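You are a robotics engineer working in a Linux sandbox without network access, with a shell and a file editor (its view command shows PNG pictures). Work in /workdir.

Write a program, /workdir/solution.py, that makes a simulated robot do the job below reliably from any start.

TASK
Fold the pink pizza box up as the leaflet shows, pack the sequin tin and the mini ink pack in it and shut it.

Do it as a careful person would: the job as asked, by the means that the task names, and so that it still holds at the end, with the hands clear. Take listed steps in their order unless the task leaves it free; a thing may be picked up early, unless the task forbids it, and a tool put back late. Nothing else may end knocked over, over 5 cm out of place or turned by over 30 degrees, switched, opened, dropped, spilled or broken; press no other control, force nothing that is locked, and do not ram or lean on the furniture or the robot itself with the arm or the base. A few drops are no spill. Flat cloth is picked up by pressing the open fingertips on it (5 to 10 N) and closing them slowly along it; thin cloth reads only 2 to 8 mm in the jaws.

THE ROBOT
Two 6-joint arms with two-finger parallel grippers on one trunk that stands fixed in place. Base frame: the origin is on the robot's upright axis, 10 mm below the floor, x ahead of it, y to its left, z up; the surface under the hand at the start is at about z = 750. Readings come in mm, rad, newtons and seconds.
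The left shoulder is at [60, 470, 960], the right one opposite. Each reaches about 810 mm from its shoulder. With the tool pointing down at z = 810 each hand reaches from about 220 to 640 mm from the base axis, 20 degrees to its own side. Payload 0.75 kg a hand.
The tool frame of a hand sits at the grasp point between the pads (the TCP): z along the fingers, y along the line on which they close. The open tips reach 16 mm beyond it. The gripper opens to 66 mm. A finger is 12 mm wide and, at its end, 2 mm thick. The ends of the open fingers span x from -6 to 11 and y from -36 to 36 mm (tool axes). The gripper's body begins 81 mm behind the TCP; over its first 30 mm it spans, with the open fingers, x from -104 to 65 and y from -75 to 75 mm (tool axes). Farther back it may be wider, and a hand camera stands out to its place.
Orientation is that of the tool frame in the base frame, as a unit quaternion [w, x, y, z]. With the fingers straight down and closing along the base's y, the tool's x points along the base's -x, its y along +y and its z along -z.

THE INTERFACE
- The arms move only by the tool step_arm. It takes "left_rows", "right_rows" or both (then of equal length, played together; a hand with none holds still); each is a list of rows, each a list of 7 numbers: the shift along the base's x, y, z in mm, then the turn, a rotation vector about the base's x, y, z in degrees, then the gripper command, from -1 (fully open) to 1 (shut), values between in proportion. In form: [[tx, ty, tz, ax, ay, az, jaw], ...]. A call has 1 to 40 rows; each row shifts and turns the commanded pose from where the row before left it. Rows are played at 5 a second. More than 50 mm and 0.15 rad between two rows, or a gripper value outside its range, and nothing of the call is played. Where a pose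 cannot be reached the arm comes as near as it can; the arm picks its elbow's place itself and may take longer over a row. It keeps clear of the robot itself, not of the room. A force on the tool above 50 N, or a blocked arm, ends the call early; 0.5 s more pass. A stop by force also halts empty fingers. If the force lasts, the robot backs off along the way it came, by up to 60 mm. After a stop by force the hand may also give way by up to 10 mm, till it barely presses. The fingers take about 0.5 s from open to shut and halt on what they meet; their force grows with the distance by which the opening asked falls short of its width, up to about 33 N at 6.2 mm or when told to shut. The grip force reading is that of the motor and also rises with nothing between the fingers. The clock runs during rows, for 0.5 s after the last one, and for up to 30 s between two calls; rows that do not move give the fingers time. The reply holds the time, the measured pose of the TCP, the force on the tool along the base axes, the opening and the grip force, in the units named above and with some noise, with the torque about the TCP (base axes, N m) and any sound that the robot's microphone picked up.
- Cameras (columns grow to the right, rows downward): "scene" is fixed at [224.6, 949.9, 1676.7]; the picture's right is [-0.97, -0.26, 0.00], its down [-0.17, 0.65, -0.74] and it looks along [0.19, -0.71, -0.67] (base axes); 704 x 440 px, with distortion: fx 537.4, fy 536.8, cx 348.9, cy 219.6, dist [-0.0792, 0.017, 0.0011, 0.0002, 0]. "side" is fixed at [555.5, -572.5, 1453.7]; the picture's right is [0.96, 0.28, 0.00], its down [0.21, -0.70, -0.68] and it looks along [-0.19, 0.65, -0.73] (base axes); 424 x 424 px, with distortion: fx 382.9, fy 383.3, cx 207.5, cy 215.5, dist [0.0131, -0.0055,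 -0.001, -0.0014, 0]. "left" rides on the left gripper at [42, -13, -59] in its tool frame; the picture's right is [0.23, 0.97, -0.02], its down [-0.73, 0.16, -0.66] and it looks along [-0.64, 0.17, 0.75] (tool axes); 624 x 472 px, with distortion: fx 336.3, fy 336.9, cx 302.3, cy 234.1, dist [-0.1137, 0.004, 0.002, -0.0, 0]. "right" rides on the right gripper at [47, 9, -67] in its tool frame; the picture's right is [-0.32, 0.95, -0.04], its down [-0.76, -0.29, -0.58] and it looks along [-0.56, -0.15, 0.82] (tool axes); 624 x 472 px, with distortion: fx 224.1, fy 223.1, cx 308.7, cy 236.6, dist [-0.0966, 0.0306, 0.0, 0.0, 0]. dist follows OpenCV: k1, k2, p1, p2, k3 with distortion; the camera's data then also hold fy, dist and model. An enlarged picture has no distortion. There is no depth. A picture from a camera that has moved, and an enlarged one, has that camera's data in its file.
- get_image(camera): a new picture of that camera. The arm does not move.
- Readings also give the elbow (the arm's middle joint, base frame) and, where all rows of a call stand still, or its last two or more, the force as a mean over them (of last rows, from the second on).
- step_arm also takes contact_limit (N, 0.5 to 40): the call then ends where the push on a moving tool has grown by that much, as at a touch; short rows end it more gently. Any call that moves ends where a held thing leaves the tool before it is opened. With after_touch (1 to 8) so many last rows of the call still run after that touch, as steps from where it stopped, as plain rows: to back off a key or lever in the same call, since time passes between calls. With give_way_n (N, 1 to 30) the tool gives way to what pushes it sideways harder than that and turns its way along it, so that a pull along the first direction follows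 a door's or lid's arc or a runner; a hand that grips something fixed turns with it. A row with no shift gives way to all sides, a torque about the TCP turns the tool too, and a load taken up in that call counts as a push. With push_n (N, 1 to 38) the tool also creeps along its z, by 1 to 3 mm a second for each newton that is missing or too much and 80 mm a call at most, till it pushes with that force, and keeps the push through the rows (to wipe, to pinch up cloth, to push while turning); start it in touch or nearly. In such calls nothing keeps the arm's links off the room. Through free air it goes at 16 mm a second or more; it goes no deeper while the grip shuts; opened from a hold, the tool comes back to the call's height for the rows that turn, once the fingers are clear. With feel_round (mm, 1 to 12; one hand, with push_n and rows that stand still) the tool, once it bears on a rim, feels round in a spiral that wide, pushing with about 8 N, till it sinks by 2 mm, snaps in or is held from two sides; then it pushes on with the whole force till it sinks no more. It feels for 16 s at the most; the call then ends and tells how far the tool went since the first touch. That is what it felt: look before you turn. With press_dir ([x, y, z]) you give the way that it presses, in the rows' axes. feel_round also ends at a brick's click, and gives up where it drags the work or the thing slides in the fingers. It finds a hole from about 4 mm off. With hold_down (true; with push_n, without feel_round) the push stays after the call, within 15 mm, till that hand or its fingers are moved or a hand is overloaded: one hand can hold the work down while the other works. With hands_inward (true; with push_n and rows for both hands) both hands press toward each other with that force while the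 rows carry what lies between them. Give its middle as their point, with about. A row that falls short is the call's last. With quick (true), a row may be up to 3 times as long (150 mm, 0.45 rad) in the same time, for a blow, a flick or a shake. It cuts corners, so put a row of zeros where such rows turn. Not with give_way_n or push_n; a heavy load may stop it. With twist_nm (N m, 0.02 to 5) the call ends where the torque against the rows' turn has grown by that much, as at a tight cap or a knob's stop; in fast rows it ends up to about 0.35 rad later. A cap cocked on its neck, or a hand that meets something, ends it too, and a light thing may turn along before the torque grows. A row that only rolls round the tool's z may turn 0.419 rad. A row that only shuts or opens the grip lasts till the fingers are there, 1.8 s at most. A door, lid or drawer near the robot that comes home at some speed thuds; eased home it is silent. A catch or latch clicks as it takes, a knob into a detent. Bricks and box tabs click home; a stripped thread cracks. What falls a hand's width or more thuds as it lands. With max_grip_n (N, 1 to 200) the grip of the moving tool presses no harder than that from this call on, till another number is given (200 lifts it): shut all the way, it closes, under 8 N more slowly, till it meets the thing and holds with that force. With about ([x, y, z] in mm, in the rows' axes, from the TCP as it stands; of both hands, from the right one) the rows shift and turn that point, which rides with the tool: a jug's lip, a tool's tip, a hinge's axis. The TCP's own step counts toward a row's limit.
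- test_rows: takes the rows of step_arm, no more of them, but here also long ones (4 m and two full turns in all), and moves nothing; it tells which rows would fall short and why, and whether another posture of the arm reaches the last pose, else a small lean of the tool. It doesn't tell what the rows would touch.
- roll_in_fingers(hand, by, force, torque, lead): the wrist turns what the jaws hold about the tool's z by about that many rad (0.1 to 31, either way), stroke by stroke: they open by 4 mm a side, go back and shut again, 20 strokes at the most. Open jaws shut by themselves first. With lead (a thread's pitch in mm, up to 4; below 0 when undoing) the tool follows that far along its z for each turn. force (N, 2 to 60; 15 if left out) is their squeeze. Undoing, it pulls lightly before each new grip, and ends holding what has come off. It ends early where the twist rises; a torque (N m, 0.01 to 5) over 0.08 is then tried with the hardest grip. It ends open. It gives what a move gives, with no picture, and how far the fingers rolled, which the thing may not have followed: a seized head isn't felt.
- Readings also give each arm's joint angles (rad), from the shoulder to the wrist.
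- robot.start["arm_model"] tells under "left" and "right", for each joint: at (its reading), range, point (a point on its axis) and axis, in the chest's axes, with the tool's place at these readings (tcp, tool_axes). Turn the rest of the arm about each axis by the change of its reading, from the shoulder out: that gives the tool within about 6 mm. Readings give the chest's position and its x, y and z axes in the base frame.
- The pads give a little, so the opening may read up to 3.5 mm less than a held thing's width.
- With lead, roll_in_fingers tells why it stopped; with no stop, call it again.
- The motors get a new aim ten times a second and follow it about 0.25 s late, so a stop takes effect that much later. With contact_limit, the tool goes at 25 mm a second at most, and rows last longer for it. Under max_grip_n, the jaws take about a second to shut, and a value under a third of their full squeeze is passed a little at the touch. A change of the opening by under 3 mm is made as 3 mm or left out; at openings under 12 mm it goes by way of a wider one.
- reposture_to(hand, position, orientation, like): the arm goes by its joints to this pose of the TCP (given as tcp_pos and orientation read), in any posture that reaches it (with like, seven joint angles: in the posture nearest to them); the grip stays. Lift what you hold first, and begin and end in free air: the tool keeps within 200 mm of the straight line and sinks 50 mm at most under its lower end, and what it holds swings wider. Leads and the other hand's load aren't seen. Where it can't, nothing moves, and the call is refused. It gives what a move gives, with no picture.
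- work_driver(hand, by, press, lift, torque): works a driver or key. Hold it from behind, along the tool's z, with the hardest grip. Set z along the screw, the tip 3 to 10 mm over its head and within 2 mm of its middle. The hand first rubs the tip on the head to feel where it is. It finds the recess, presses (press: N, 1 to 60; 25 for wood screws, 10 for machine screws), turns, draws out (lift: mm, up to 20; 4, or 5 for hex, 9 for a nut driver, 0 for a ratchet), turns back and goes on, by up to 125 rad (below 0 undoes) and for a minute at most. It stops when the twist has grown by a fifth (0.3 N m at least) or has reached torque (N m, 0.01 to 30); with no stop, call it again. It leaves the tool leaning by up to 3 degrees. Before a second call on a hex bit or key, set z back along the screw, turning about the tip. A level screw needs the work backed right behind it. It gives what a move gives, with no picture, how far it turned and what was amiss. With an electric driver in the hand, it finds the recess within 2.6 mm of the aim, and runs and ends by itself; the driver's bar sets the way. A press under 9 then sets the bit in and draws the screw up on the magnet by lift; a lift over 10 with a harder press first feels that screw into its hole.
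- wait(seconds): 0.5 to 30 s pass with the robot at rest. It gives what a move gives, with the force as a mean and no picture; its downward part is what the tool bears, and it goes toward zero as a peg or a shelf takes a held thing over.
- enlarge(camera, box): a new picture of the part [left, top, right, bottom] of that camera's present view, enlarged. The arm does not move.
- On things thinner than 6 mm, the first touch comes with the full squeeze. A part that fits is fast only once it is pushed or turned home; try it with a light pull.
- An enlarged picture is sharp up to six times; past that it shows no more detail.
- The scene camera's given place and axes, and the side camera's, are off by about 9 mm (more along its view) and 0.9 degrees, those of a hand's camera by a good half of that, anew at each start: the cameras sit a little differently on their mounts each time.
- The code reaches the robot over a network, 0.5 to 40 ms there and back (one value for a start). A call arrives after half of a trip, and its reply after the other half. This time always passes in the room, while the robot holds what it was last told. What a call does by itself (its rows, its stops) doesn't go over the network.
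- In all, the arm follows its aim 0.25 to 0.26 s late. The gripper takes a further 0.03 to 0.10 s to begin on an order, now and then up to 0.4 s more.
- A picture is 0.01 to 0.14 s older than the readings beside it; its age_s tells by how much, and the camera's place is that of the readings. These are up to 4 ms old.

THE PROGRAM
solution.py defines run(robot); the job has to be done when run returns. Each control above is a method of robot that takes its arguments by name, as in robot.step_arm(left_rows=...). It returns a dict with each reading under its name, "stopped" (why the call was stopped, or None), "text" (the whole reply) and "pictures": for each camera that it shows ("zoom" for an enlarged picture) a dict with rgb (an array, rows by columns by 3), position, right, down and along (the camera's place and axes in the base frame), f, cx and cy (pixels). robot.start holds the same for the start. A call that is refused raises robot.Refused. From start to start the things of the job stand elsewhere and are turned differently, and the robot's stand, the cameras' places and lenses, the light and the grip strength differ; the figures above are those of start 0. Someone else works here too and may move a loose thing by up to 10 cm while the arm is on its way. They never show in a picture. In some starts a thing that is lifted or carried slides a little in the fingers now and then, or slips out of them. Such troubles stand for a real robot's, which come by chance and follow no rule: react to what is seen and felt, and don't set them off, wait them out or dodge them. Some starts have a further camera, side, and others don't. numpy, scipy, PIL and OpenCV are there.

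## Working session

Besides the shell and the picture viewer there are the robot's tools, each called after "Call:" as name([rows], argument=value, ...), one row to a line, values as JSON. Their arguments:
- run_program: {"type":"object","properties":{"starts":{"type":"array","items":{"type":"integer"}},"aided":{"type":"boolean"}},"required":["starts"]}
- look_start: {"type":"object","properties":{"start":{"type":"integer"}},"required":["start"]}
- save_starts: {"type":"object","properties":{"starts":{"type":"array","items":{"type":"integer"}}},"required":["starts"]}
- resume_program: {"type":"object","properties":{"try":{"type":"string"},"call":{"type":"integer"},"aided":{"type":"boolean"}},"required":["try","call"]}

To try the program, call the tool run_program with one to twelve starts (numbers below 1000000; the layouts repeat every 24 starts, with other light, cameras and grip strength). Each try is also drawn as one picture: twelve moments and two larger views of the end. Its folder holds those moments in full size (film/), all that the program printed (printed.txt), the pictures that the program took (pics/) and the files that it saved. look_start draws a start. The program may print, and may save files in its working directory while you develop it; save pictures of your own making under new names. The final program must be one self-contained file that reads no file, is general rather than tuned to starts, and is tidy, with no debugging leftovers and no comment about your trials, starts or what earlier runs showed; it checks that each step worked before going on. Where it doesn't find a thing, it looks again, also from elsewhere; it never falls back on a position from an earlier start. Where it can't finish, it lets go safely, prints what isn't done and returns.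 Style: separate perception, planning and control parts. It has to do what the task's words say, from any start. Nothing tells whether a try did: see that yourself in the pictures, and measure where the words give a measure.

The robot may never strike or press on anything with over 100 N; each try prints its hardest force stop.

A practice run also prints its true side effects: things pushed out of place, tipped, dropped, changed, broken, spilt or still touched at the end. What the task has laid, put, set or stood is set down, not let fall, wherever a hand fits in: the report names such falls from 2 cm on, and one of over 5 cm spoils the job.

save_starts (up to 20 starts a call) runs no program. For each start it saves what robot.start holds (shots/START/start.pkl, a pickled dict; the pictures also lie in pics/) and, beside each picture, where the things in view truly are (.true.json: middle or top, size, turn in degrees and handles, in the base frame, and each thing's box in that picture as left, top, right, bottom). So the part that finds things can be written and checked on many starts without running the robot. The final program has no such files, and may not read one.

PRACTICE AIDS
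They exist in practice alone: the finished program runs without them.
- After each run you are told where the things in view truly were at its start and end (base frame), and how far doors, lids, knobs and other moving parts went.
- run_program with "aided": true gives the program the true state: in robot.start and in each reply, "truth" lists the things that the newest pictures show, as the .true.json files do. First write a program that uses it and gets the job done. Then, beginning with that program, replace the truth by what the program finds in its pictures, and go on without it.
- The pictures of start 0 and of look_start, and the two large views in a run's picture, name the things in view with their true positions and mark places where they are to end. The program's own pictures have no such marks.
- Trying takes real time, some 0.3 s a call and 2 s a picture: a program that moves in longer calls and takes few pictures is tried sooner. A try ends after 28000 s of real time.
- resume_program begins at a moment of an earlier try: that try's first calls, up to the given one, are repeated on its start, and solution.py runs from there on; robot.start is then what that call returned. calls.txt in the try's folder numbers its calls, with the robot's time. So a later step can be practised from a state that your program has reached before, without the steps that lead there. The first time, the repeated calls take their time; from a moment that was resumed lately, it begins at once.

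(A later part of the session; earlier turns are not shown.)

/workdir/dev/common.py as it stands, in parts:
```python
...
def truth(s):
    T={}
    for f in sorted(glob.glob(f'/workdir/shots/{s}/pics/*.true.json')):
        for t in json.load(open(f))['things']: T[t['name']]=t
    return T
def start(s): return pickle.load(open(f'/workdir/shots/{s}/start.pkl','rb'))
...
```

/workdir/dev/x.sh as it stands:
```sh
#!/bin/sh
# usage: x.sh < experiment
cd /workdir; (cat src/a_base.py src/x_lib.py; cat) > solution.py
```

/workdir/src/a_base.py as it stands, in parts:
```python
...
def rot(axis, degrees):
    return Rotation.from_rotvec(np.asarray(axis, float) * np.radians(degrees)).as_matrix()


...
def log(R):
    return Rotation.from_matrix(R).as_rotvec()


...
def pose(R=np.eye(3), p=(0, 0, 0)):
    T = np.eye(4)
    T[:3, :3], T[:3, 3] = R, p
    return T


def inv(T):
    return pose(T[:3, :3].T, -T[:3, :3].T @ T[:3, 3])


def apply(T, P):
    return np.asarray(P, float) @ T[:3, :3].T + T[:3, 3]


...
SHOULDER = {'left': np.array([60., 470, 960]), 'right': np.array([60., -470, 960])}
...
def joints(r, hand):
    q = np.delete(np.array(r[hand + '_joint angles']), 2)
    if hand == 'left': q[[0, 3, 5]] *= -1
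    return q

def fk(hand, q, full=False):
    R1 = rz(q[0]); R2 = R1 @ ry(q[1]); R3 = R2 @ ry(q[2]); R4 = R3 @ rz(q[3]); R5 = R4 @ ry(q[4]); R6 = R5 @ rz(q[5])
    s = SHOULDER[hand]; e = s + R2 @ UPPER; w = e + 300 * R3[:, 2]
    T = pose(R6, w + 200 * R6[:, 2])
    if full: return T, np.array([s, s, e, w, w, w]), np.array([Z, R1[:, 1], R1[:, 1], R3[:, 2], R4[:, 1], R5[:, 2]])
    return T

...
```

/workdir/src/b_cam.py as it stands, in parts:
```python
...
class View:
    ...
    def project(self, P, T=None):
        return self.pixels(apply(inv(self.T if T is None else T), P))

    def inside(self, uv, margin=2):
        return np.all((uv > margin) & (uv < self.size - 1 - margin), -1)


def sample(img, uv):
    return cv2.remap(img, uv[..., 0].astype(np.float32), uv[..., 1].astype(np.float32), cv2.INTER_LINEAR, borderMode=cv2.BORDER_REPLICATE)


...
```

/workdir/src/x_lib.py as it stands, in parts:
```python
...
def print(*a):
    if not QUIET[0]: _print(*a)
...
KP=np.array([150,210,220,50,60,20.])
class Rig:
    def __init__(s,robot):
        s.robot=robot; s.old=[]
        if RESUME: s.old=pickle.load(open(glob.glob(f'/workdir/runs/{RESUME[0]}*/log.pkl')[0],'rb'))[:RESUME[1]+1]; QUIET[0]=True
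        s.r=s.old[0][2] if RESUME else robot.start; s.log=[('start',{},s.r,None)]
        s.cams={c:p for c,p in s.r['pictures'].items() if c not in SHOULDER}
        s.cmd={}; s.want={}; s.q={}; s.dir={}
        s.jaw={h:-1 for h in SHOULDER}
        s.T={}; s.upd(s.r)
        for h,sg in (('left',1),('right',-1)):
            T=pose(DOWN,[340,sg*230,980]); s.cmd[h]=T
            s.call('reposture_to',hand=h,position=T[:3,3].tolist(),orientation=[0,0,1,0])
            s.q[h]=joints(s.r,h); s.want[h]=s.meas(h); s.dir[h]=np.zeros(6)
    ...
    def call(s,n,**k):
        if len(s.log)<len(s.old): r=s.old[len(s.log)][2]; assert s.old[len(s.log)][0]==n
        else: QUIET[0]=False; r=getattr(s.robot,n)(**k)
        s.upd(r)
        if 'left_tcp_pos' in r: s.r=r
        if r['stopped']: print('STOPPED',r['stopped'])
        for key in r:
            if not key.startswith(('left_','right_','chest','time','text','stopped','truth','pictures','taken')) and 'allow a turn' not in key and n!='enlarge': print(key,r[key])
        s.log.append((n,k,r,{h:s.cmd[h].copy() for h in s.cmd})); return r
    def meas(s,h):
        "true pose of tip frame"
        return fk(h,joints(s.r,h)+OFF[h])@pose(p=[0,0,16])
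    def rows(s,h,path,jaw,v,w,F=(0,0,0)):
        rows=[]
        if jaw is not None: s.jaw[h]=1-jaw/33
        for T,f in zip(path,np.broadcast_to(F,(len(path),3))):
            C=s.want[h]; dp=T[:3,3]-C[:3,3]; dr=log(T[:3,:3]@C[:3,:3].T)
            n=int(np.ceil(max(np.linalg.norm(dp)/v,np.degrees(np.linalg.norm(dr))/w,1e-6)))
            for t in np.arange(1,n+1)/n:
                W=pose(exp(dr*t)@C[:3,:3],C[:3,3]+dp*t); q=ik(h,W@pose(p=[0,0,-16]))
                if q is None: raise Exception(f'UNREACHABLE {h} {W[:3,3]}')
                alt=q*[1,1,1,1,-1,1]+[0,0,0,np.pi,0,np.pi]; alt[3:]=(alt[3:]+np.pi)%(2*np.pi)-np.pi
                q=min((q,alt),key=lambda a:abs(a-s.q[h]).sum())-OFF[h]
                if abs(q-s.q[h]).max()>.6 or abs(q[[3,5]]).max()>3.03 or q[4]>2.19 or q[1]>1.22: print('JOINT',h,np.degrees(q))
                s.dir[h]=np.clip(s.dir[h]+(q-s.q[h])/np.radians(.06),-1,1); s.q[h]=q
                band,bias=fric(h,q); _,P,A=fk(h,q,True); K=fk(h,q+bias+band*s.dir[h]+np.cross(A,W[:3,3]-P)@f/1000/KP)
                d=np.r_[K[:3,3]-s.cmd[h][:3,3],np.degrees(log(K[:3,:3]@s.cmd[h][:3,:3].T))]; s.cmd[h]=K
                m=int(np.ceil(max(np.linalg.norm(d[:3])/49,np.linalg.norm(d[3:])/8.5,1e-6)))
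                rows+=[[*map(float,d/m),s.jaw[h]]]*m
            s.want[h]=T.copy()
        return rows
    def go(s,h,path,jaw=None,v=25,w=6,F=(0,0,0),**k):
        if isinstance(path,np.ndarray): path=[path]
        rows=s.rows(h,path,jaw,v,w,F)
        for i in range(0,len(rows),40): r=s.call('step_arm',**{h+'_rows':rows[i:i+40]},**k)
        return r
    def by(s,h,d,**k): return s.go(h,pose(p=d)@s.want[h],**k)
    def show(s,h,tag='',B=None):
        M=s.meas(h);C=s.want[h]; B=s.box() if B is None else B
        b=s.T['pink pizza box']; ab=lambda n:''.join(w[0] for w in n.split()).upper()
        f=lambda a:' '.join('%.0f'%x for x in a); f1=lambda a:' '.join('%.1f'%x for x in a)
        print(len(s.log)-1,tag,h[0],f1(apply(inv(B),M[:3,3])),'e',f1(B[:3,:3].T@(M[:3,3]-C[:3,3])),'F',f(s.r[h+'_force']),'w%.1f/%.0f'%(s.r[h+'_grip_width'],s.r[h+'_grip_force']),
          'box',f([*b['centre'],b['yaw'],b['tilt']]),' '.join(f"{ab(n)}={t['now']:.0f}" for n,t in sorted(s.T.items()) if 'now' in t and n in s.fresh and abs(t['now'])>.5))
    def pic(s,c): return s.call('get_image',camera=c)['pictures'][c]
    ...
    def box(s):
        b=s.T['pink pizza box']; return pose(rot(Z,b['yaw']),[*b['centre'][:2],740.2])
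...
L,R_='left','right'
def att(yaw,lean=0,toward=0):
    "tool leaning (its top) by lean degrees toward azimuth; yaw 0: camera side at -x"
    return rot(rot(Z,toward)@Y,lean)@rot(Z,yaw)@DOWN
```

View /workdir/dev/a.png

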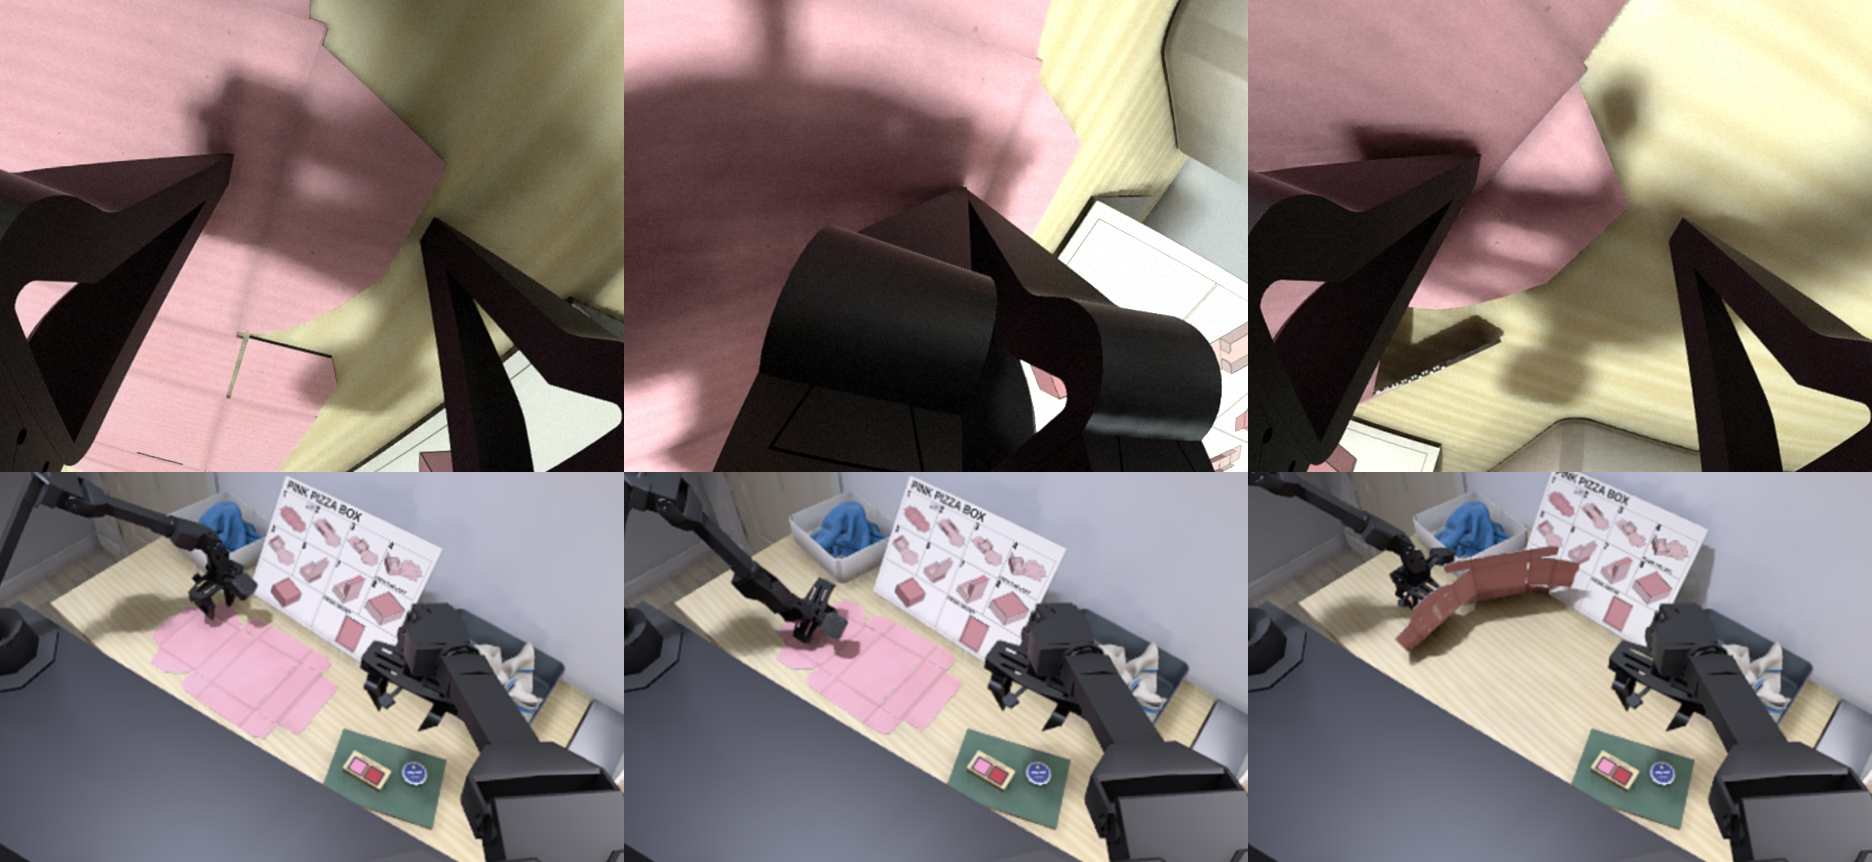

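```bash
cd /workdir
cat dev/common.py dev/rect.py; cat src/b_cam.py; python3 - <<'E'
import sys; sys.path.insert(0,'dev')
from common import *
t=truth(7)
for k,v in (t.items() if isinstance(t,dict) else enumerate(t)): print(k,{a:b for a,b in v.items() if a not in('name','box')})
E
```

```text
import json,glob,pickle,numpy as np
def truth(s):
    T={}
    for f in sorted(glob.glob(f'/workdir/shots/{s}/pics/*.true.json')):
        for t in json.load(open(f))['things']: T[t['name']]=t
    return T
def start(s): return pickle.load(open(f'/workdir/shots/{s}/start.pkl','rb'))
import sys; sys.path.append('/workdir/src')
np.set_printoptions(precision=2,suppress=True,linewidth=200)
def loadlog(n): return pickle.load(open(sorted(glob.glob(f'/workdir/runs/{n}*'))[-1]+'/log.pkl','rb'))
import pickle,cv2,numpy as np
from scipy.optimize import least_squares
from scipy.spatial.transform import Rotation as Rot
o=pickle.load(open('../runs/003_start16/zooms.pkl','rb'))
Z=[r['pictures']['zoom'] for r in o][5:]
for z in Z: print({k:v for k,v in z.items() if k!='rgb'})
a=np.radians(-42.0); Rb=Rot.from_rotvec([0,0,a]).as_matrix(); c=np.array([388,100,747.8])
def cam(z,x):
    R=np.array([z['right'],z['down'],z['along']]).T
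    R=Rot.from_rotvec(x[:3]).as_matrix()@Rb.T@R; p=Rb.T@(z['position']-c)+x[3:6]
    return R,p
def back(i,uv,x):
    z=Z[i];R,p=cam(z,x)
    u=((uv[0]-900*(i%2))+.5)*704/900-.5; v=((uv[1]-620*(i//2))+.5)*442/620-.5
    d=R@np.array([(u-z['cx'])/z['f'],(v-z['cy'])/z.get('fy',z['f']),1]); return (p-d*p[2]/d[2])[:2]
pairs=[(1,(1053,291),(1173,544)),(1,(1164,110),(1437,585)),(1,(1270,66),(1556,519)),(1,(1151,213),(1318,517)),(1,(1385,20),(1686,441)),(1,(1424,74),(1630,358)),
(3,(1382,702),(1679,967)),(3,(1190,680),(1659,1127)),(3,(1124,686),(1631,1179)),(3,(1254,742),(1575,1047)),(3,(1111,807),(1421,1124))]
def res(x):
    r=[]
    for i,a,b in pairs:
        A=back(i,a,x);B=back(i,b,x); r+=[A[0]+B[0],A[1]-B[1]]
    r+=[back(1,(1151,213),x)[1]-238.7,back(1,(1151,213),x)[0]-77.2,back(1,(1053,291),x)[1]-282.6,back(3,(1111,807),x)[1]+62.5]
    return np.r_[r,x[:3]/.03*.3,x[3:]/15*.3]
x=least_squares(res,np.zeros(6)).x; print(x,res(x).round(1))
for i,a,b in pairs: print(back(i,a,x).round(1),back(i,b,x).round(1))
S=4
ys,xs=np.meshgrid(np.arange(-185,295,1/S),np.arange(-140,140,1/S))
out=np.zeros(xs.shape+(3,),np.uint8)
for i in (0,2,1,3):
    z=Z[i];R,p=cam(z,x); P=(np.stack([xs,ys,0*xs],-1)-p)@R
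    u=(P[...,0]/P[...,2]*z['f']+z['cx']).astype('f4');v=(P[...,1]/P[...,2]*z.get('fy',z['f'])+z['cy']).astype('f4')
    m=(u>0)&(u<703)&(v>0)&(v<441); out[m]=cv2.remap(z['rgb'],u,v,cv2.INTER_CUBIC)[m]
np.save('rect.npy',out)
for y in range(-180,295,20): cv2.line(out,((y+185)*S,0),((y+185)*S,12),(255,255,255),1); cv2.putText(out,str(y),((y+185)*S-14,26),0,.4,(255,255,255))
cv2.imwrite('a.png',out[:,:,::-1])
from a_base import *

CARD = 1.6
HALF = [(0, -171.3), (27.5, -171.3), (29.5, -173.3), (60.5, -173.3), (62.5, -171.3), (76.2, -171.3), (79.2, -121.4), (83.5, -121.6), (122, -121.6), (132, -101), (132, -62.3), (133, -62.2), (133, 62.2),
        (132, 62.3), (132, 99.5), (122, 118.6), (83.5, 118.6), (78, 121.7), (86, 123.2), (95.5, 129.5), (105, 140), (114, 154), (123.2, 171.3), (123.2, 216.3), (78, 233.5), (78, 238.6), (73.7, 238.6), (61.7, 282.7), (0, 282.7)]
OUTLINE = np.array(HALF + [(-x, y) for x, y in HALF[-2:0:-1]], float)


class View:
    def __init__(self, pic):
        self.rgb = pic['rgb']
        U, _, V = np.linalg.svd(np.array([pic['right'], pic['down'], pic['along']], float).T)
        self.T = pose(U @ V, pic['position'])
        self.f = np.array([pic['f'], pic.get('fy', pic['f'])], float)
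        self.c = np.array([pic['cx'], pic['cy']], float)
        self.dist = np.array(pic.get('dist', np.zeros(5)), float)
        self.size = np.array(self.rgb.shape[1::-1])
        smooth = cv2.GaussianBlur(self.rgb.astype(np.float32), (0, 0), 0.8)
        logs = np.log(smooth + 8)
        self.pink = logs @ np.float32([0.45, -1, 0.55])
        self.grey = smooth.mean(2)

    def pixels(self, C):
        k1, k2, p1, p2, k3 = self.dist
        z = np.maximum(C[..., 2], 1.0)
        x, y = C[..., 0] / z, C[..., 1] / z
        r2 = np.minimum(x * x + y * y, 2.6)
        k = 1 + r2 * (k1 + r2 * (k2 + r2 * k3))
        u = x * k + 2 * p1 * x * y + p2 * (r2 + 2 * x * x)
        v = y * k + 2 * p2 * x * y + p1 * (r2 + 2 * y * y)
        return np.stack([u, v], -1) * self.f + self.c

    def project(self, P, T=None):
        return self.pixels(apply(inv(self.T if T is None else T), P))

    def inside(self, uv, margin=2):
        return np.all((uv > margin) & (uv < self.size - 1 - margin), -1)


def sample(img, uv):
    return cv2.remap(img, uv[..., 0].astype(np.float32), uv[..., 1].astype(np.float32), cv2.INTER_LINEAR, borderMode=cv2.BORDER_REPLICATE)


def outline_points(step=5):
    P, N = [], []
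    for a, b in zip(OUTLINE, np.roll(OUTLINE, -1, 0)):
        n = int(np.linalg.norm(b - a) / step)
        d = unit(b - a)
        for t in (np.arange(n) + .5) / max(n, 1):
            P.append([*(a + t * (b - a)), CARD]); N.append([d[1], -d[0], 0])
    return np.array(P), np.array(N)


def fit_flat(v, T0, reach=(50, 30, 16, 8, 4, 3)):
    """T0: camera in box frame"""
    P, N = outline_points()
    x = np.zeros(6)
    at = lambda x: T0 @ pose(exp(x[:3]), x[3:])
    for w in reach:
        T = at(x)
        uv = v.project(P, T); t = v.project(P + np.cross(Z, N), T) - uv
        n = np.stack([t[:, 1], -t[:, 0]], 1); n /= np.linalg.norm(n, axis=1)[:, None]
        n *= np.sign(((v.project(P + N, T) - uv) * n).sum(1))[:, None]
        k = max(3, min(w // 2, 8))
        s = np.arange(-w - k, w + k + .1, .5)
        U = uv[:, None] + n[:, None] * s[None, :, None]
        F = sample(v.pink, U); G = sample(v.grey, U)
        ker = np.r_[np.ones(2 * k), 0, -np.ones(2 * k)].astype('f4')[None] / (2 * k)
        D = cv2.filter2D(F, -1, ker)
        ok = cv2.erode(((G > 45) & v.inside(U)).astype('u1'), np.ones((1, 2 * k + 1))) > 0
        D = np.where(ok, D, 0)[:, 2 * k:-2 * k]
        i = D.argmax(1); good = (D.max(1) > .08) & (apply(inv(T), P)[:, 2] > 30)
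        j = np.clip(i, 2, D.shape[1] - 3); a, b, c = (D[np.arange(len(j)), j + o] for o in (-2, 0, 2))
        hit = (uv + n * (s[2 * k:-2 * k][j] + np.clip(.5 * (a - c) / np.minimum(a - 2 * b + c, -1e-6), -1, 1))[:, None])[good]
        f = lambda x: np.r_[((v.project(P[good], at(x)) - hit) * n[good]).sum(1), x[:3] / .08, x[3:] / 15]
        sol = least_squares(f, x, loss='cauchy', f_scale=max(.6, w / 8), x_scale=[.01] * 3 + [2] * 3); x = sol.x
    return at(x), sol.fun[:-6], hit
pink pizza box {'centre': [365.0, 43.0, 741.0], 'size': [162.0, 129.0, 2.0], 'yaw': -3.0, 'tilt': 0, 'foot_top_z': [740.0, 742.0]}
sequin tin {'centre': [318.0, -362.0, 756.0], 'size': [48.0, 48.0, 17.0], 'yaw': -56.0, 'tilt': 0, 'foot_top_z': [748.0, 764.0]}
pink pizza box inside {'top': [365.0, 45.0, 742.0], 'size': [136.0, 96.0], 'yaw': -3.0}
mini ink pack {'centre': [277.0, -282.0, 756.0], 'size': [81.0, 45.0, 16.0], 'yaw': 89.0, 'tilt': 0, 'foot_top_z': [748.0, 764.0]}
small project board {'centre': [292.0, -316.0, 744.0], 'size': [148.0, 213.0, 8.0], 'yaw': 12.0, 'tilt': 0, 'foot_top_z': [740.0, 748.0]}
pink pizza box left side {'centre': [258.0, 50.0, 741.0], 'moves': 'turns', 'axis': [0.06, 1.0, 0.0], 'pivot': [284.0, 48.0, 741.0], 'now': -0.0, 'shut_open': [90.0, 0.0]}
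pink pizza box left front ear {'centre': [253.0, -42.0, 741.0], 'handles': [[262.0, -65.0, 741.0]], 'moves': 'turns', 'axis': [-1.0, 0.06, 0.0], 'pivot': [254.0, -12.0, 741.0], 'now': -0.0, 'shut_open': [90.0, 0.0]}
pink pizza box front wall {'centre': [359.0, -47.0, 741.0], 'moves': 'turns', 'axis': [-1.0, 0.06, 0.0], 'pivot': [361.0, -21.0, 741.0], 'now': -0.0, 'shut_open': [90.0, 0.0]}
pink pizza box left back ear {'centre': [263.0, 139.0, 741.0], 'handles': [[275.0, 160.0, 741.0]], 'moves': 'turns', 'axis': [1.0, -0.06, 0.0], 'pivot': [261.0, 112.0, 741.0], 'now': 0.0, 'shut_open': [90.0, 0.0]}
pink pizza box wall top {'centre': [358.0, -76.0, 741.0], 'moves': 'turns', 'axis': [-1.0, 0.06, 0.0], 'pivot': [358.0, -73.0, 741.0], 'now': -0.0, 'shut_open': [90.0, 0.0]}
pink pizza box back wall {'centre': [370.0, 134.0, 741.0], 'moves': 'turns', 'axis': [1.0, -0.06, 0.0], 'pivot': [368.0, 108.0, 741.0], 'now': -0.0, 'shut_open': [90.0, 0.0]}
pink pizza box inner wall {'centre': [356.0, -103.0, 741.0], 'handles': [[355.0, -121.0, 741.0]], 'moves': 'turns', 'axis': [-1.0, 0.06, 0.0], 'pivot': [357.0, -78.0, 741.0], 'now': 0.0, 'shut_open': [90.0, 0.0]}
pink pizza box right side {'centre': [471.0, 37.0, 741.0], 'moves': 'turns', 'axis': [-0.06, -1.0, 0.0], 'pivot': [445.0, 39.0, 741.0], 'now': -0.0, 'shut_open': [90.0, 0.0]}
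pink pizza box right front ear {'centre': [466.0, -54.0, 741.0], 'handles': [[460.0, -77.0, 741.0]], 'moves': 'turns', 'axis': [-1.0, 0.06, 0.0], 'pivot': [468.0, -25.0, 741.0], 'now': -0.0, 'shut_open': [90.0, 0.0]}
pink pizza box left lid wing {'centre': [278.0, 230.0, 741.0], 'handles': [[262.0, 244.0, 741.0]], 'moves': 'turns', 'axis': [0.06, 1.0, 0.0], 'pivot': [298.0, 226.0, 741.0], 'now': 0.0, 'shut_open': [90.0, 0.0]}
teal dotty washi roll {'centre': [311.0, -610.0, 747.0], 'size': [47.0, 45.0, 15.0], 'yaw': -123.0, 'tilt': 0, 'foot_top_z': [740.0, 754.0]}
```

```bash
cd /workdir; cat > dev/top.py <<'E'
from common import *
from b_cam import *
out=[]
for s in range(24):
    T=truth(s); st=start(s); z=T['pink pizza box']['centre'][2]
    xs,ys=np.meshgrid(np.arange(800,50,-3.),np.arange(750,-600,-3.),indexing='ij'); P=np.stack([xs,ys,0*xs+z],-1)
    im=np.zeros(xs.shape+(3,),np.uint8)
    for c in ('side','scene'):
        v=View(st['pictures'][c]); uv=v.project(P); m=v.inside(uv); a=sample(v.rgb,uv)
        m&=(a.mean(2)>60)|(im.mean(2)<60); im[m]=a[m]
    px=lambda x,y:(int((750-y)/3),int((800-x)/3))
    for sg in(1,-1): cv2.circle(im,px(60,470*sg),197,(0,255,255),1)
    cv2.line(im,px(170,600),px(170,-600),(255,0,0),1); cv2.line(im,px(550,20),px(550,-20),(255,0,0),2)
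    cv2.putText(im,str(s),(3,18),0,.6,(255,255,0),2); out.append(im)
cv2.imwrite('/workdir/dev/a.png',np.vstack([np.hstack(out[i:i+4]) for i in range(0,24,4)])[:,:,::-1])
E
cd dev; python3 top.py; python3 - <<'E'
from common import *
for s in range(24):
    T=truth(s); print(s,'; '.join('%s %s/%s/%d'%(n.split()[-1],','.join('%d'%x for x in t['centre'][:2]),'x'.join('%d'%x for x in t['size']),t['yaw']) for n,t in T.items() if 'yaw' in t and 'centre' in t and n not in('sequin tin','mini ink pack')))
E
```

```text
0 box 417,109/162x129x2/-2; board 444,-245/156x201x8/44
1 box 386,236/162x129x2/30; board 395,-15/157x209x8/92
2 box 452,291/162x129x2/126; base 504,-618/160x70x102/-70; tube 508,-738/14x14x65/-137; roll 449,-757/44x43x14/46
3 box 261,257/162x129x2/-8; leaflet 625,293/420x193x265/-80; board 415,-117/158x208x9/46
4 box 402,58/162x129x2/16; board 354,-245/140x191x9/-153
5 box 450,36/162x129x2/37; board 343,-245/155x203x8/-45
6 box 368,153/162x129x2/51; leaflet 672,198/420x193x265/-95; board 336,-203/152x205x9/-109
7 box 365,43/162x129x2/-3; board 292,-316/148x213x8/12; roll 311,-610/47x45x15/-123
8 box 481,96/162x129x2/-20; board 449,-207/141x206x8/-111; roll 314,-520/46x45x16/-11
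9 box 478,149/162x129x2/30; board 352,-185/152x203x8/-179
10 box 309,173/162x129x2/-6; board 307,-169/151x194x8/-2; tub 584,-202/270x220x80/-97; roll 323,-479/47x46x15/-113
11 box 389,116/162x129x2/-20; board 349,-252/160x190x8/-116
12 box 423,35/162x129x2/17; board 362,-254/158x207x8/74
13 box 347,165/162x129x2/5; board 431,-85/139x205x8/-137
14 box 399,142/162x129x2/1; board 340,-218/143x214x7/66
15 box 326,93/162x129x2/-26; board 361,-273/161x190x8/-105
16 box 388,100/162x129x2/-42; tub 604,-372/270x220x80/-103
17 box 309,43/162x129x2/-7; board 382,-301/162x212x7/96
18 box 453,-5/162x129x2/5; board 415,-263/154x188x8/30
19 box 453,149/162x129x2/-16; board 431,-258/147x202x8/-147
20 box 422,92/162x129x2/3; board 345,-246/162x197x7/30; roll 453,-522/44x43x15/-88
21 box 395,155/162x129x2/7; board 471,-174/147x198x8/-177
22 box 442,195/162x129x2/25; board 416,-126/150x193x8/175
23 box 368,176/162x129x2/-6; board 485,-190/158x194x8/122
```

View /workdir/dev/a.png

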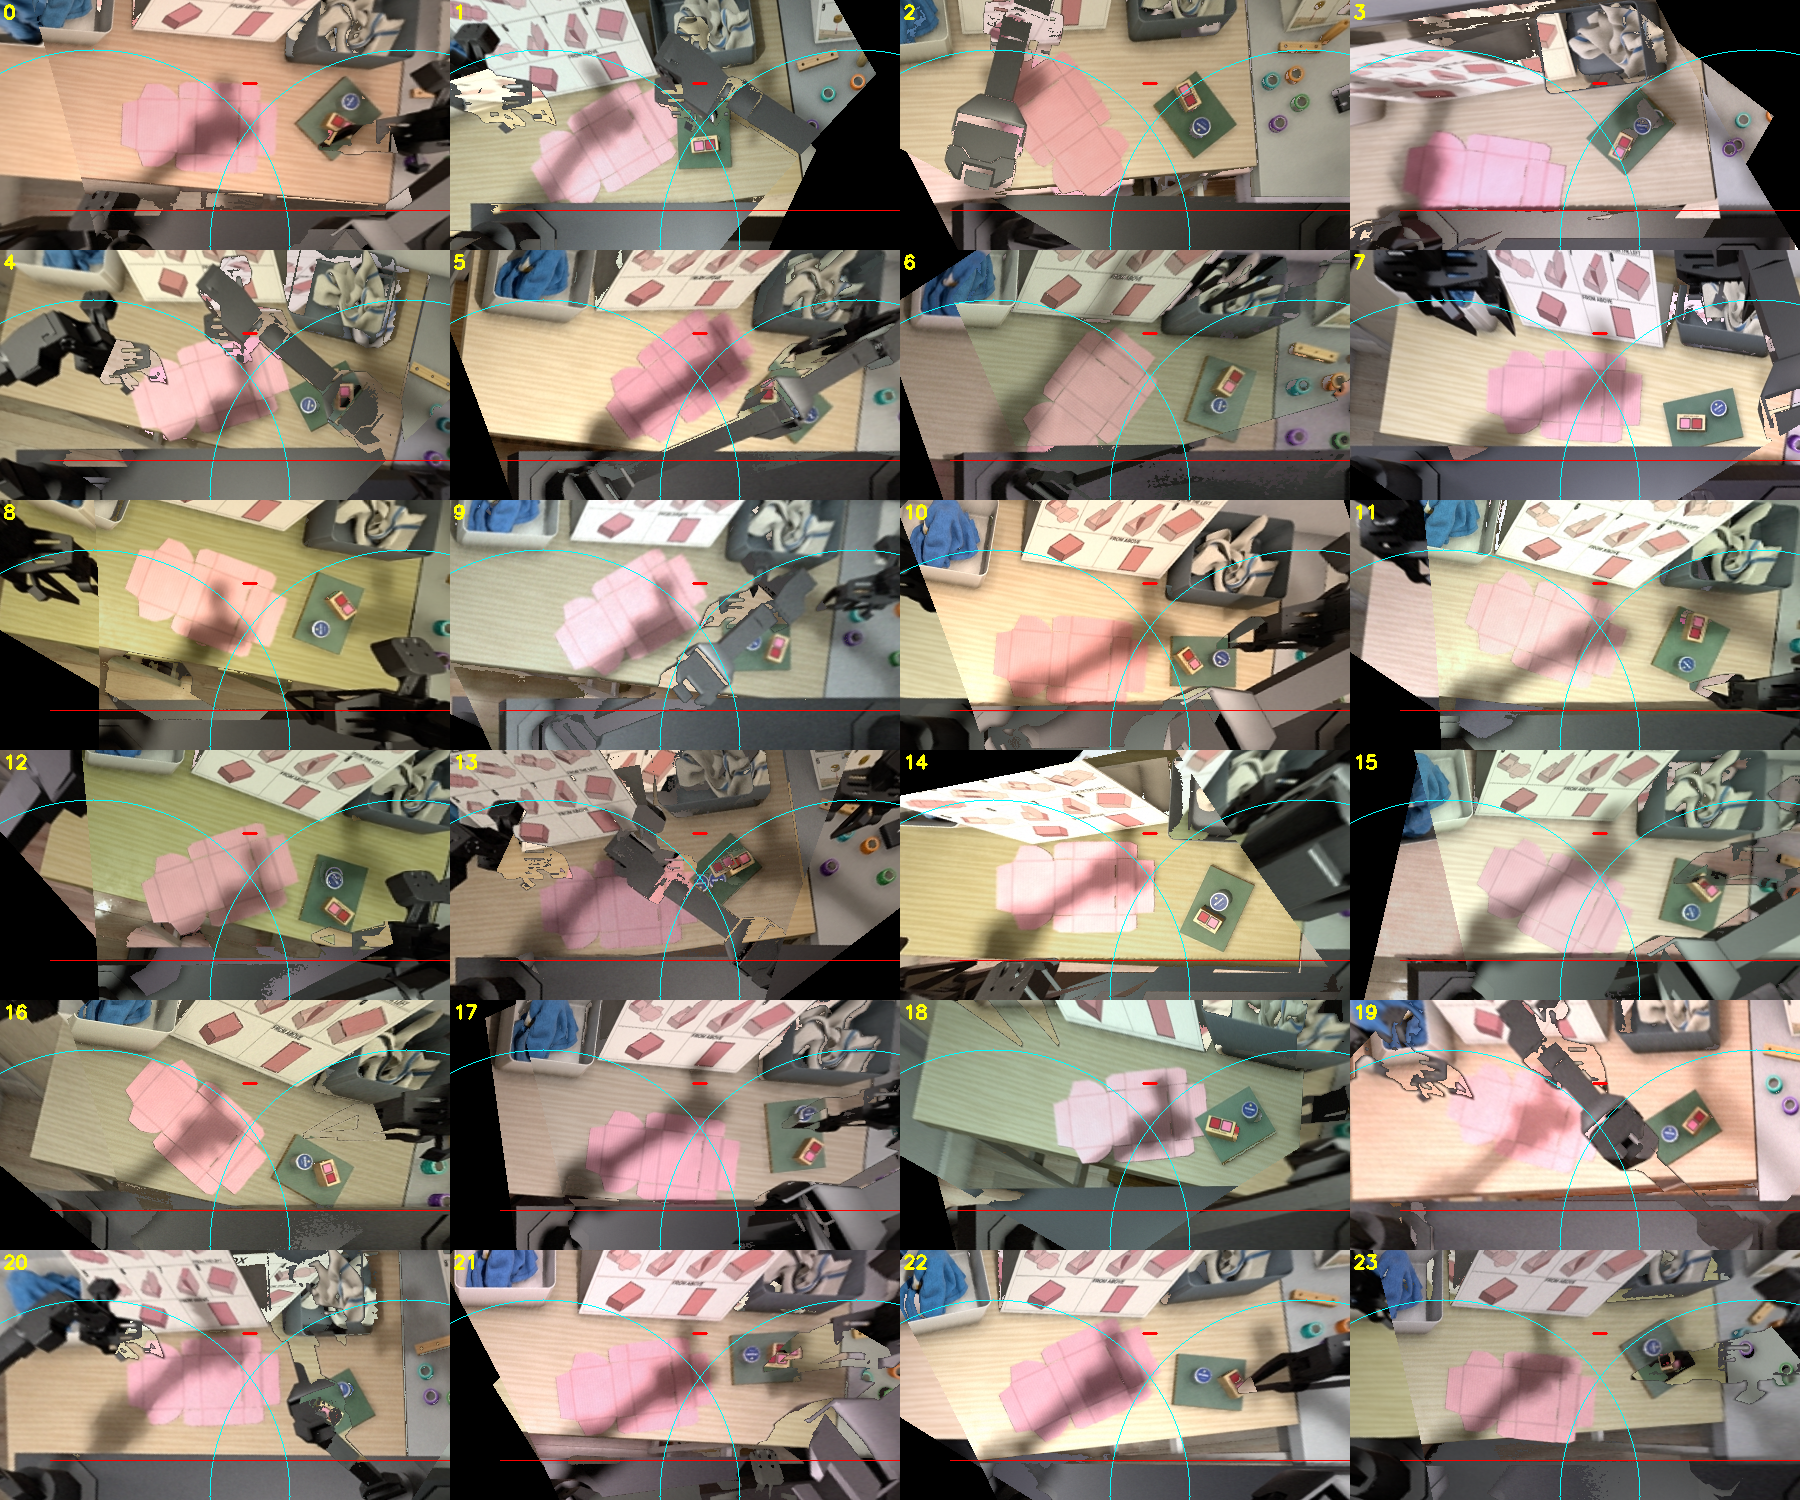

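```bash
cd /workdir; python3 - <<'E'
s=open('src/x_lib.py').read()
s=s.replace("if r['stopped']: print('STOPPED',r['stopped'])","if r['stopped']: s.log.append((n,k,r,None)); raise Exception('STOPPED '+r['stopped'])")
s=s.replace("'pictures','taken'))","'pictures','taken','stops'))")
s=s.replace("def rows(s,h,path,jaw,v,w,F=(0,0,0)):","def rows(s,h,path,jaw,v,w,F=(0,0,0),at=0):")
s=s.replace("K=fk(h,q+bias+band*s.dir[h]+np.cross(A,W[:3,3]-P)@f/1000/KP)","K=fk(h,q+s.trim[h]+bias+band*s.dir[h]+np.cross(A,W[:3,3]+at*W[:3,1]-P)@f/1000/KP)")
s=s.replace("def go(s,h,path,jaw=None,v=25,w=6,F=(0,0,0),**k):","def go(s,h,path,jaw=None,v=25,w=6,F=(0,0,0),at=0,**k):")
s=s.replace("rows=s.rows(h,path,jaw,v,w,F)","rows=s.rows(h,path,jaw,v,w,F,at)")
s=s.replace("s.dir={}\n","s.dir={}; s.trim={h:np.zeros(6) for h in SHOULDER}\n")
s=s.replace("    def by(s,","    def learn(s,h): s.trim[h]=np.clip(s.trim[h]+.8*(s.q[h]-joints(s.r,h)),-.01,.01)\n    def by(s,")
open('src/x_lib.py','w').write(s)
E
cat > dev/e3.py <<'E'
import os
def drag(g,x,y,yaw):
    B=g.box(); G=pose(rot(Z,yaw),[x,y,B[2,3]]); K=lambda z:pose(att(-90),[0,50,z])
    g.go(L,[B@K(60),B@K(10)],jaw=66); g.go(L,B@K(1.6),v=3); g.go(L,[B@K(1.6)]*2,F=[0,0,-5]); g.show(L,'press')
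    g.go(L,G@K(1.6),F=[0,0,-5],v=10); g.show(L,'drag'); g.go(L,G@K(60))
def ratchet(g,hinge,depth,yaw,P,N,stages,name):
    side=1 if yaw==-90 else -1
    for k,peak in enumerate(stages):
        H=g.box()@hinge; th=np.radians(g.T[name]['now'])
        def F(a,z,w,x): return H@pose(rot(Y,-a)@att(yaw),[x,0,z])@pose(p=[0,side*w/2,0])
        x0=depth*np.cos(th)+4-66; z=1.6; a0=-1.5 if k==0 else 0
        g.go(L,[F(a0,60,66,x0)]*(k==0)+[F(a0,14,66,x0),F(a0,7,66,x0)],jaw=66,max_grip_n=200); g.learn(L)
        g.go(L,F(a0,z,66,x0),v=3)
        g.go(L,[F(a0,z,66,x0)]*2,F=[0,0,-P],at=-side*20); g.show(L,'dn')
        t=g.r['time']; g.go(L,[F(a0,z,66,x0)]*2,F=[0,0,-P],at=-side*20,jaw=0,max_grip_n=N); print('w',g.r['left_grip_width'],g.r['left_grip_force'],round(g.r['time']-t,1))
        w=g.r['left_grip_width']; x=x0+(66-w)/2
        g.go(L,[F(a,z,w,x) for a in np.linspace(a0,peak,int(peak/3)+2)[1:]],F=[0,0,-P],at=-side*w/2); g.show(L,'up')
        g.go(L,[g.want[L]]*2,jaw=66,max_grip_n=200)
    g.go(L,[F(0,14,66,x0),F(0,70,66,x0)]); g.show(L,'end'); g.pic(L)
def main(g):
    print(os.path.exists('/workdir/runs'))
    g.go(R_,pose(att(0),[300,-300,950]))
    drag(g,385,170,0)
    ratchet(g,pose(p=[81,0,0]),52,-90,10,5,(12,30,35),'right side')
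E
dev/x.sh < dev/e3.py
```

```text
(no output)
```

Call:
run_program(starts=[7], aided=true)

```text
start 7: the program ran to its end; ended at 57 s after 28 calls; force stops 0; side effects: none; picture: runs/013_start7/film.png
truly, at the start (base frame, mm): pink pizza box middle [365.0, 43.0, 741.0], turned -3.0 degrees; sequin tin middle [318.0, -362.0, 756.0], turned -56.0 degrees; pink pizza box inside top [365.0, 45.0, 742.0], turned -3.0 degrees; mini ink pack middle [277.0, -282.0, 756.0], turned 89.0 degrees; small project board middle [292.0, -316.0, 744.0], turned 12.0 degrees; pink pizza box left side middle [258.0, 50.0, 741.0], turned to -0.0 degrees (shut 90.0, open 0.0); pink pizza box left front ear middle [253.0, -42.0, 741.0], turned to -0.0 degrees (shut 90.0, open 0.0); pink pizza box front wall middle [359.0, -47.0, 741.0], turned to -0.0 degrees (shut 90.0, open 0.0); pink pizza box left back ear middle [263.0, 139.0, 741.0], turned to 0.0 degrees (shut 90.0, open 0.0); pink pizza box wall top middle [358.0, -76.0, 741.0], turned to -0.0 degrees (shut 90.0, open 0.0); pink pizza box back wall middle [370.0, 134.0, 741.0], turned to -0.0 degrees (shut 90.0, open 0.0); pink pizza box inner wall middle [356.0, -103.0, 741.0], turned to 0.0 degrees (shut 90.0, open 0.0); pink pizza box right side middle [471.0, 37.0, 741.0], turned to -0.0 degrees (shut 90.0, open 0.0); pink pizza box right front ear middle [466.0, -54.0, 741.0], turned to -0.0 degrees (shut 90.0, open 0.0); pink pizza box left lid wing middle [278.0, 230.0, 741.0], turned to 0.0 degrees (shut 90.0, open 0.0); teal dotty washi roll middle [311.0, -610.0, 747.0], turned -123.0 degrees
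truly, at the end (base frame, mm): pink pizza box middle [359.0, 158.0, 741.0], turned 1.0 degrees; sequin tin middle [318.0, -362.0, 756.0], turned -56.0 degrees; pink pizza box inside top [359.0, 159.0, 742.0], turned 1.0 degrees; mini ink pack middle [277.0, -282.0, 756.0], turned 89.0 degrees; pink pizza box right side middle [466.0, 159.0, 741.0], turned to 1.0 degrees (shut 90.0, open 0.0); pink pizza box right front ear middle [467.0, 68.0, 741.0], turned to 0.1 degrees (shut 90.0, open 0.0); pink pizza box right back ear middle [465.0, 249.0, 741.0], turned to 0.1 degrees (shut 90.0, open 0.0); pink pizza box front wall middle [360.0, 67.0, 741.0], turned to 0.0 degrees (shut 90.0, open 0.0); pink pizza box back wall middle [358.0, 248.0, 741.0], turned to -0.0 degrees (shut 90.0, open 0.0); pink pizza box wall top middle [361.0, 39.0, 741.0], turned to 0.0 degrees (shut 90.0, open 0.0); pink pizza box inner wall middle [361.0, 11.0, 741.0], turned to 0.0 degrees (shut 90.0, open 0.0); pink pizza box right lid wing middle [454.0, 340.0, 741.0], turned to 0.1 degrees (shut 90.0, open 0.0); pizza box leaflet middle [635.0, -5.0, 872.0], turned -99.0 degrees; small project board middle [292.0, -316.0, 744.0], turned 12.0 degrees; pink pizza box lid middle [357.0, 335.0, 741.0], turned to 0.0 degrees (shut 90.0, open 0.0); pink pizza box left side middle [252.0, 156.0, 741.0], turned to 0.0 degrees (shut 90.0, open 0.0)
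truly, parts that move: pink pizza box left side turns from 90 (shut) to 0 (open) degrees: -0 at the start, -0 to -0 on the way, 0 at the end; pink pizza box left front ear turns from 90 (shut) to 0 (open) degrees: -0 at the start, -0 to -0 on the way, 0 at the end; pink pizza box front wall turns from 90 (shut) to 0 (open) degrees: -0 at the start, -0 to -0 on the way, 0 at the end; pink pizza box left back ear turns from 90 (shut) to 0 (open) degrees: 0 at the start, 0 to 0 on the way, 0 at the end; pink pizza box wall top turns from 90 (shut) to 0 (open) degrees: -0 at the start, -0 to -0 on the way, 0 at the end; pink pizza box back wall turns from 90 (shut) to 0 (open) degrees: -0 at the start, -0 to -0 on the way, -0 at the end; pink pizza box inner wall turns from 90 (shut) to 0 (open) degrees: 0 at the start, 0 to 0 on the way, 0 at the end; pink pizza box right side turns from 90 (shut) to 0 (open) degrees: -0 at the start, -0 to 1 on the way, 1 at the end
True
6 press l -0.7 49.7 1.2 e -0.7 -0.3 -0.4 F 4 -3 10 w65.8/0 box 365 43 741 -3 0 
7 drag l -2.8 55.2 1.2 e -0.8 -0.8 -0.4 F 7 -8 -1 w66.1/0 box 387 164 741 0 0 
11 dn l 102.2 0.7 0.0 e -1.7 0.7 -0.7 F -15 9 19 w65.0/0 box 387 164 741 0 0 
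w 59.4 6.6 5.7
13 up l 94.9 0.4 6.9 e -1.5 0.4 -0.8 F 9 -6 2 w44.8/0 box 394 164 741 0 0 
17 dn l 106.9 -0.4 1.4 e 2.9 -0.4 -0.2 F 10 -8 16 w65.5/0 box 385 164 741 0 0 
w 0.0 2.5 5.8
19 up l 95.0 -0.5 2.4 e -2.0 1.9 0.8 F 6 -6 3 w0.0/0 box 392 163 741 2 0 
23 dn l 115.4 0.6 0.9 e 0.4 0.8 -0.7 F 8 -6 18 w66.1/0 box 359 161 741 0 0 
w 47.9 4.3 5.7
25 up l 94.1 -1.3 11.0 e -3.4 2.4 -4.3 F 5 -6 -2 w20.4/0 box 372 161 741 2 0 RS=1
27 end l 117.2 -0.1 73.2 e 2.2 -0.9 3.2 F -2 1 -6 w65.8/0 box 359 158 741 1 0 RS=1
```

```bash
cd /workdir; cat >> src/x_lib.py <<'E'
def drag(g,x,y,yaw):
    B=g.box(); G=pose(rot(Z,yaw),[x,y,B[2,3]]); K=lambda z:pose(att(-90),[0,50,z])
    g.go(L,[B@K(60),B@K(10)],jaw=66); g.go(L,B@K(1.6),v=3); g.go(L,[B@K(1.6)]*2,F=[0,0,-5])
    g.go(L,G@K(1.6),F=[0,0,-5],v=10); g.go(L,G@K(60))
HINGE={'right side':(pose(p=[81,30,0]),52,-90),'right lid wing':(pose(p=[77.2,190,0]),46,-90),'lid flap':(pose(rot(Z,90),[0,238.6,0]),44,-90),
 'inner wall':(pose(rot(Z,-90),[0,-116.6,0]),54.7,90),'left side':(pose(rot(Z,180),[-81,30,0]),52,90),'left lid wing':(pose(rot(Z,180),[-77.2,190,0]),46,90)}
E
cat > dev/e4.py <<'E'
def trial(g,name,P,jaws,N,tilts):
    hinge,depth,yaw=HINGE[name]; side=1 if yaw==-90 else -1
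    H=g.box()@hinge; o=[]
    def F(a,z,w,x): return H@pose(rot(Y,-a)@att(yaw),[x,0,z])@pose(p=[0,side*w/2,0])
    def note(t):
        w=g.r['left_grip_width']; M=inv(g.box()@hinge)@g.meas(L); b=apply(M,[0,side*w/2,0]); a=apply(M,[0,-side*w/2,0])
        o.append('%s w%.1f/%.0f A%.1f B%.1f,%.1f <%.0f'%(t,w,g.r['left_grip_force'],a[2],b[0]-depth,b[2],g.T[name]['now']+(g.T['wall top']['now'] if name=='inner wall' else 0)))
    x0=depth+4-66
    g.go(L,[F(-3,60,66,x0),F(-3,16,66,x0),F(-3,9,66,x0)],jaw=66,max_grip_n=200); g.learn(L); g.pic(L)
    g.go(L,F(-3,3.4,66,x0),v=3,F=[0,0,-3],at=side*33)
    x0-=9
    g.go(L,F(-3,3.4,66,x0),v=3,F=[0,0,-3],at=side*33); note('push')
    g.go(L,[F(-1.2,1.6,66,x0)]*2,F=[0,0,-P],at=-side*30); note('dn'); g.pic(L)
    g.go(L,[g.want[L]]*2,F=[0,0,-P],at=-side*30,jaw=jaws[0],max_grip_n=N); note('sq')
    w=g.r['left_grip_width']; x=x0+(66-w)/2
    for a,j in zip(tilts,jaws):
        g.go(L,F(a,1.6,w,x),F=[0,0,-P],at=-side*w/2,jaw=j,w=3); note(a)
    g.pic(L)
    g.go(L,[g.want[L]]*2,jaw=66,max_grip_n=200); g.go(L,[F(0,14,66,x0+4),F(0,70,66,x0+4)]); print(name,P,jaws,N,' | '.join(o),'end',g.T[name]['now'],g.T['pink pizza box']['tilt'])
def main(g):
    g.go(R_,pose(att(0),[300,-300,950]))
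    drag(g,395,160,0)
    trial(g,'right side',10,(62,62,62),200,(2,6,12))
    trial(g,'left side',15,(0,0,0),9,(2,6,12))
    trial(g,'lid flap',15,(60,60,57),200,(2,6,12))
    trial(g,'inner wall',6,(62,62,62),200,(2,6,12))
E
dev/x.sh < dev/e4.py
```

```text
(no output)
```

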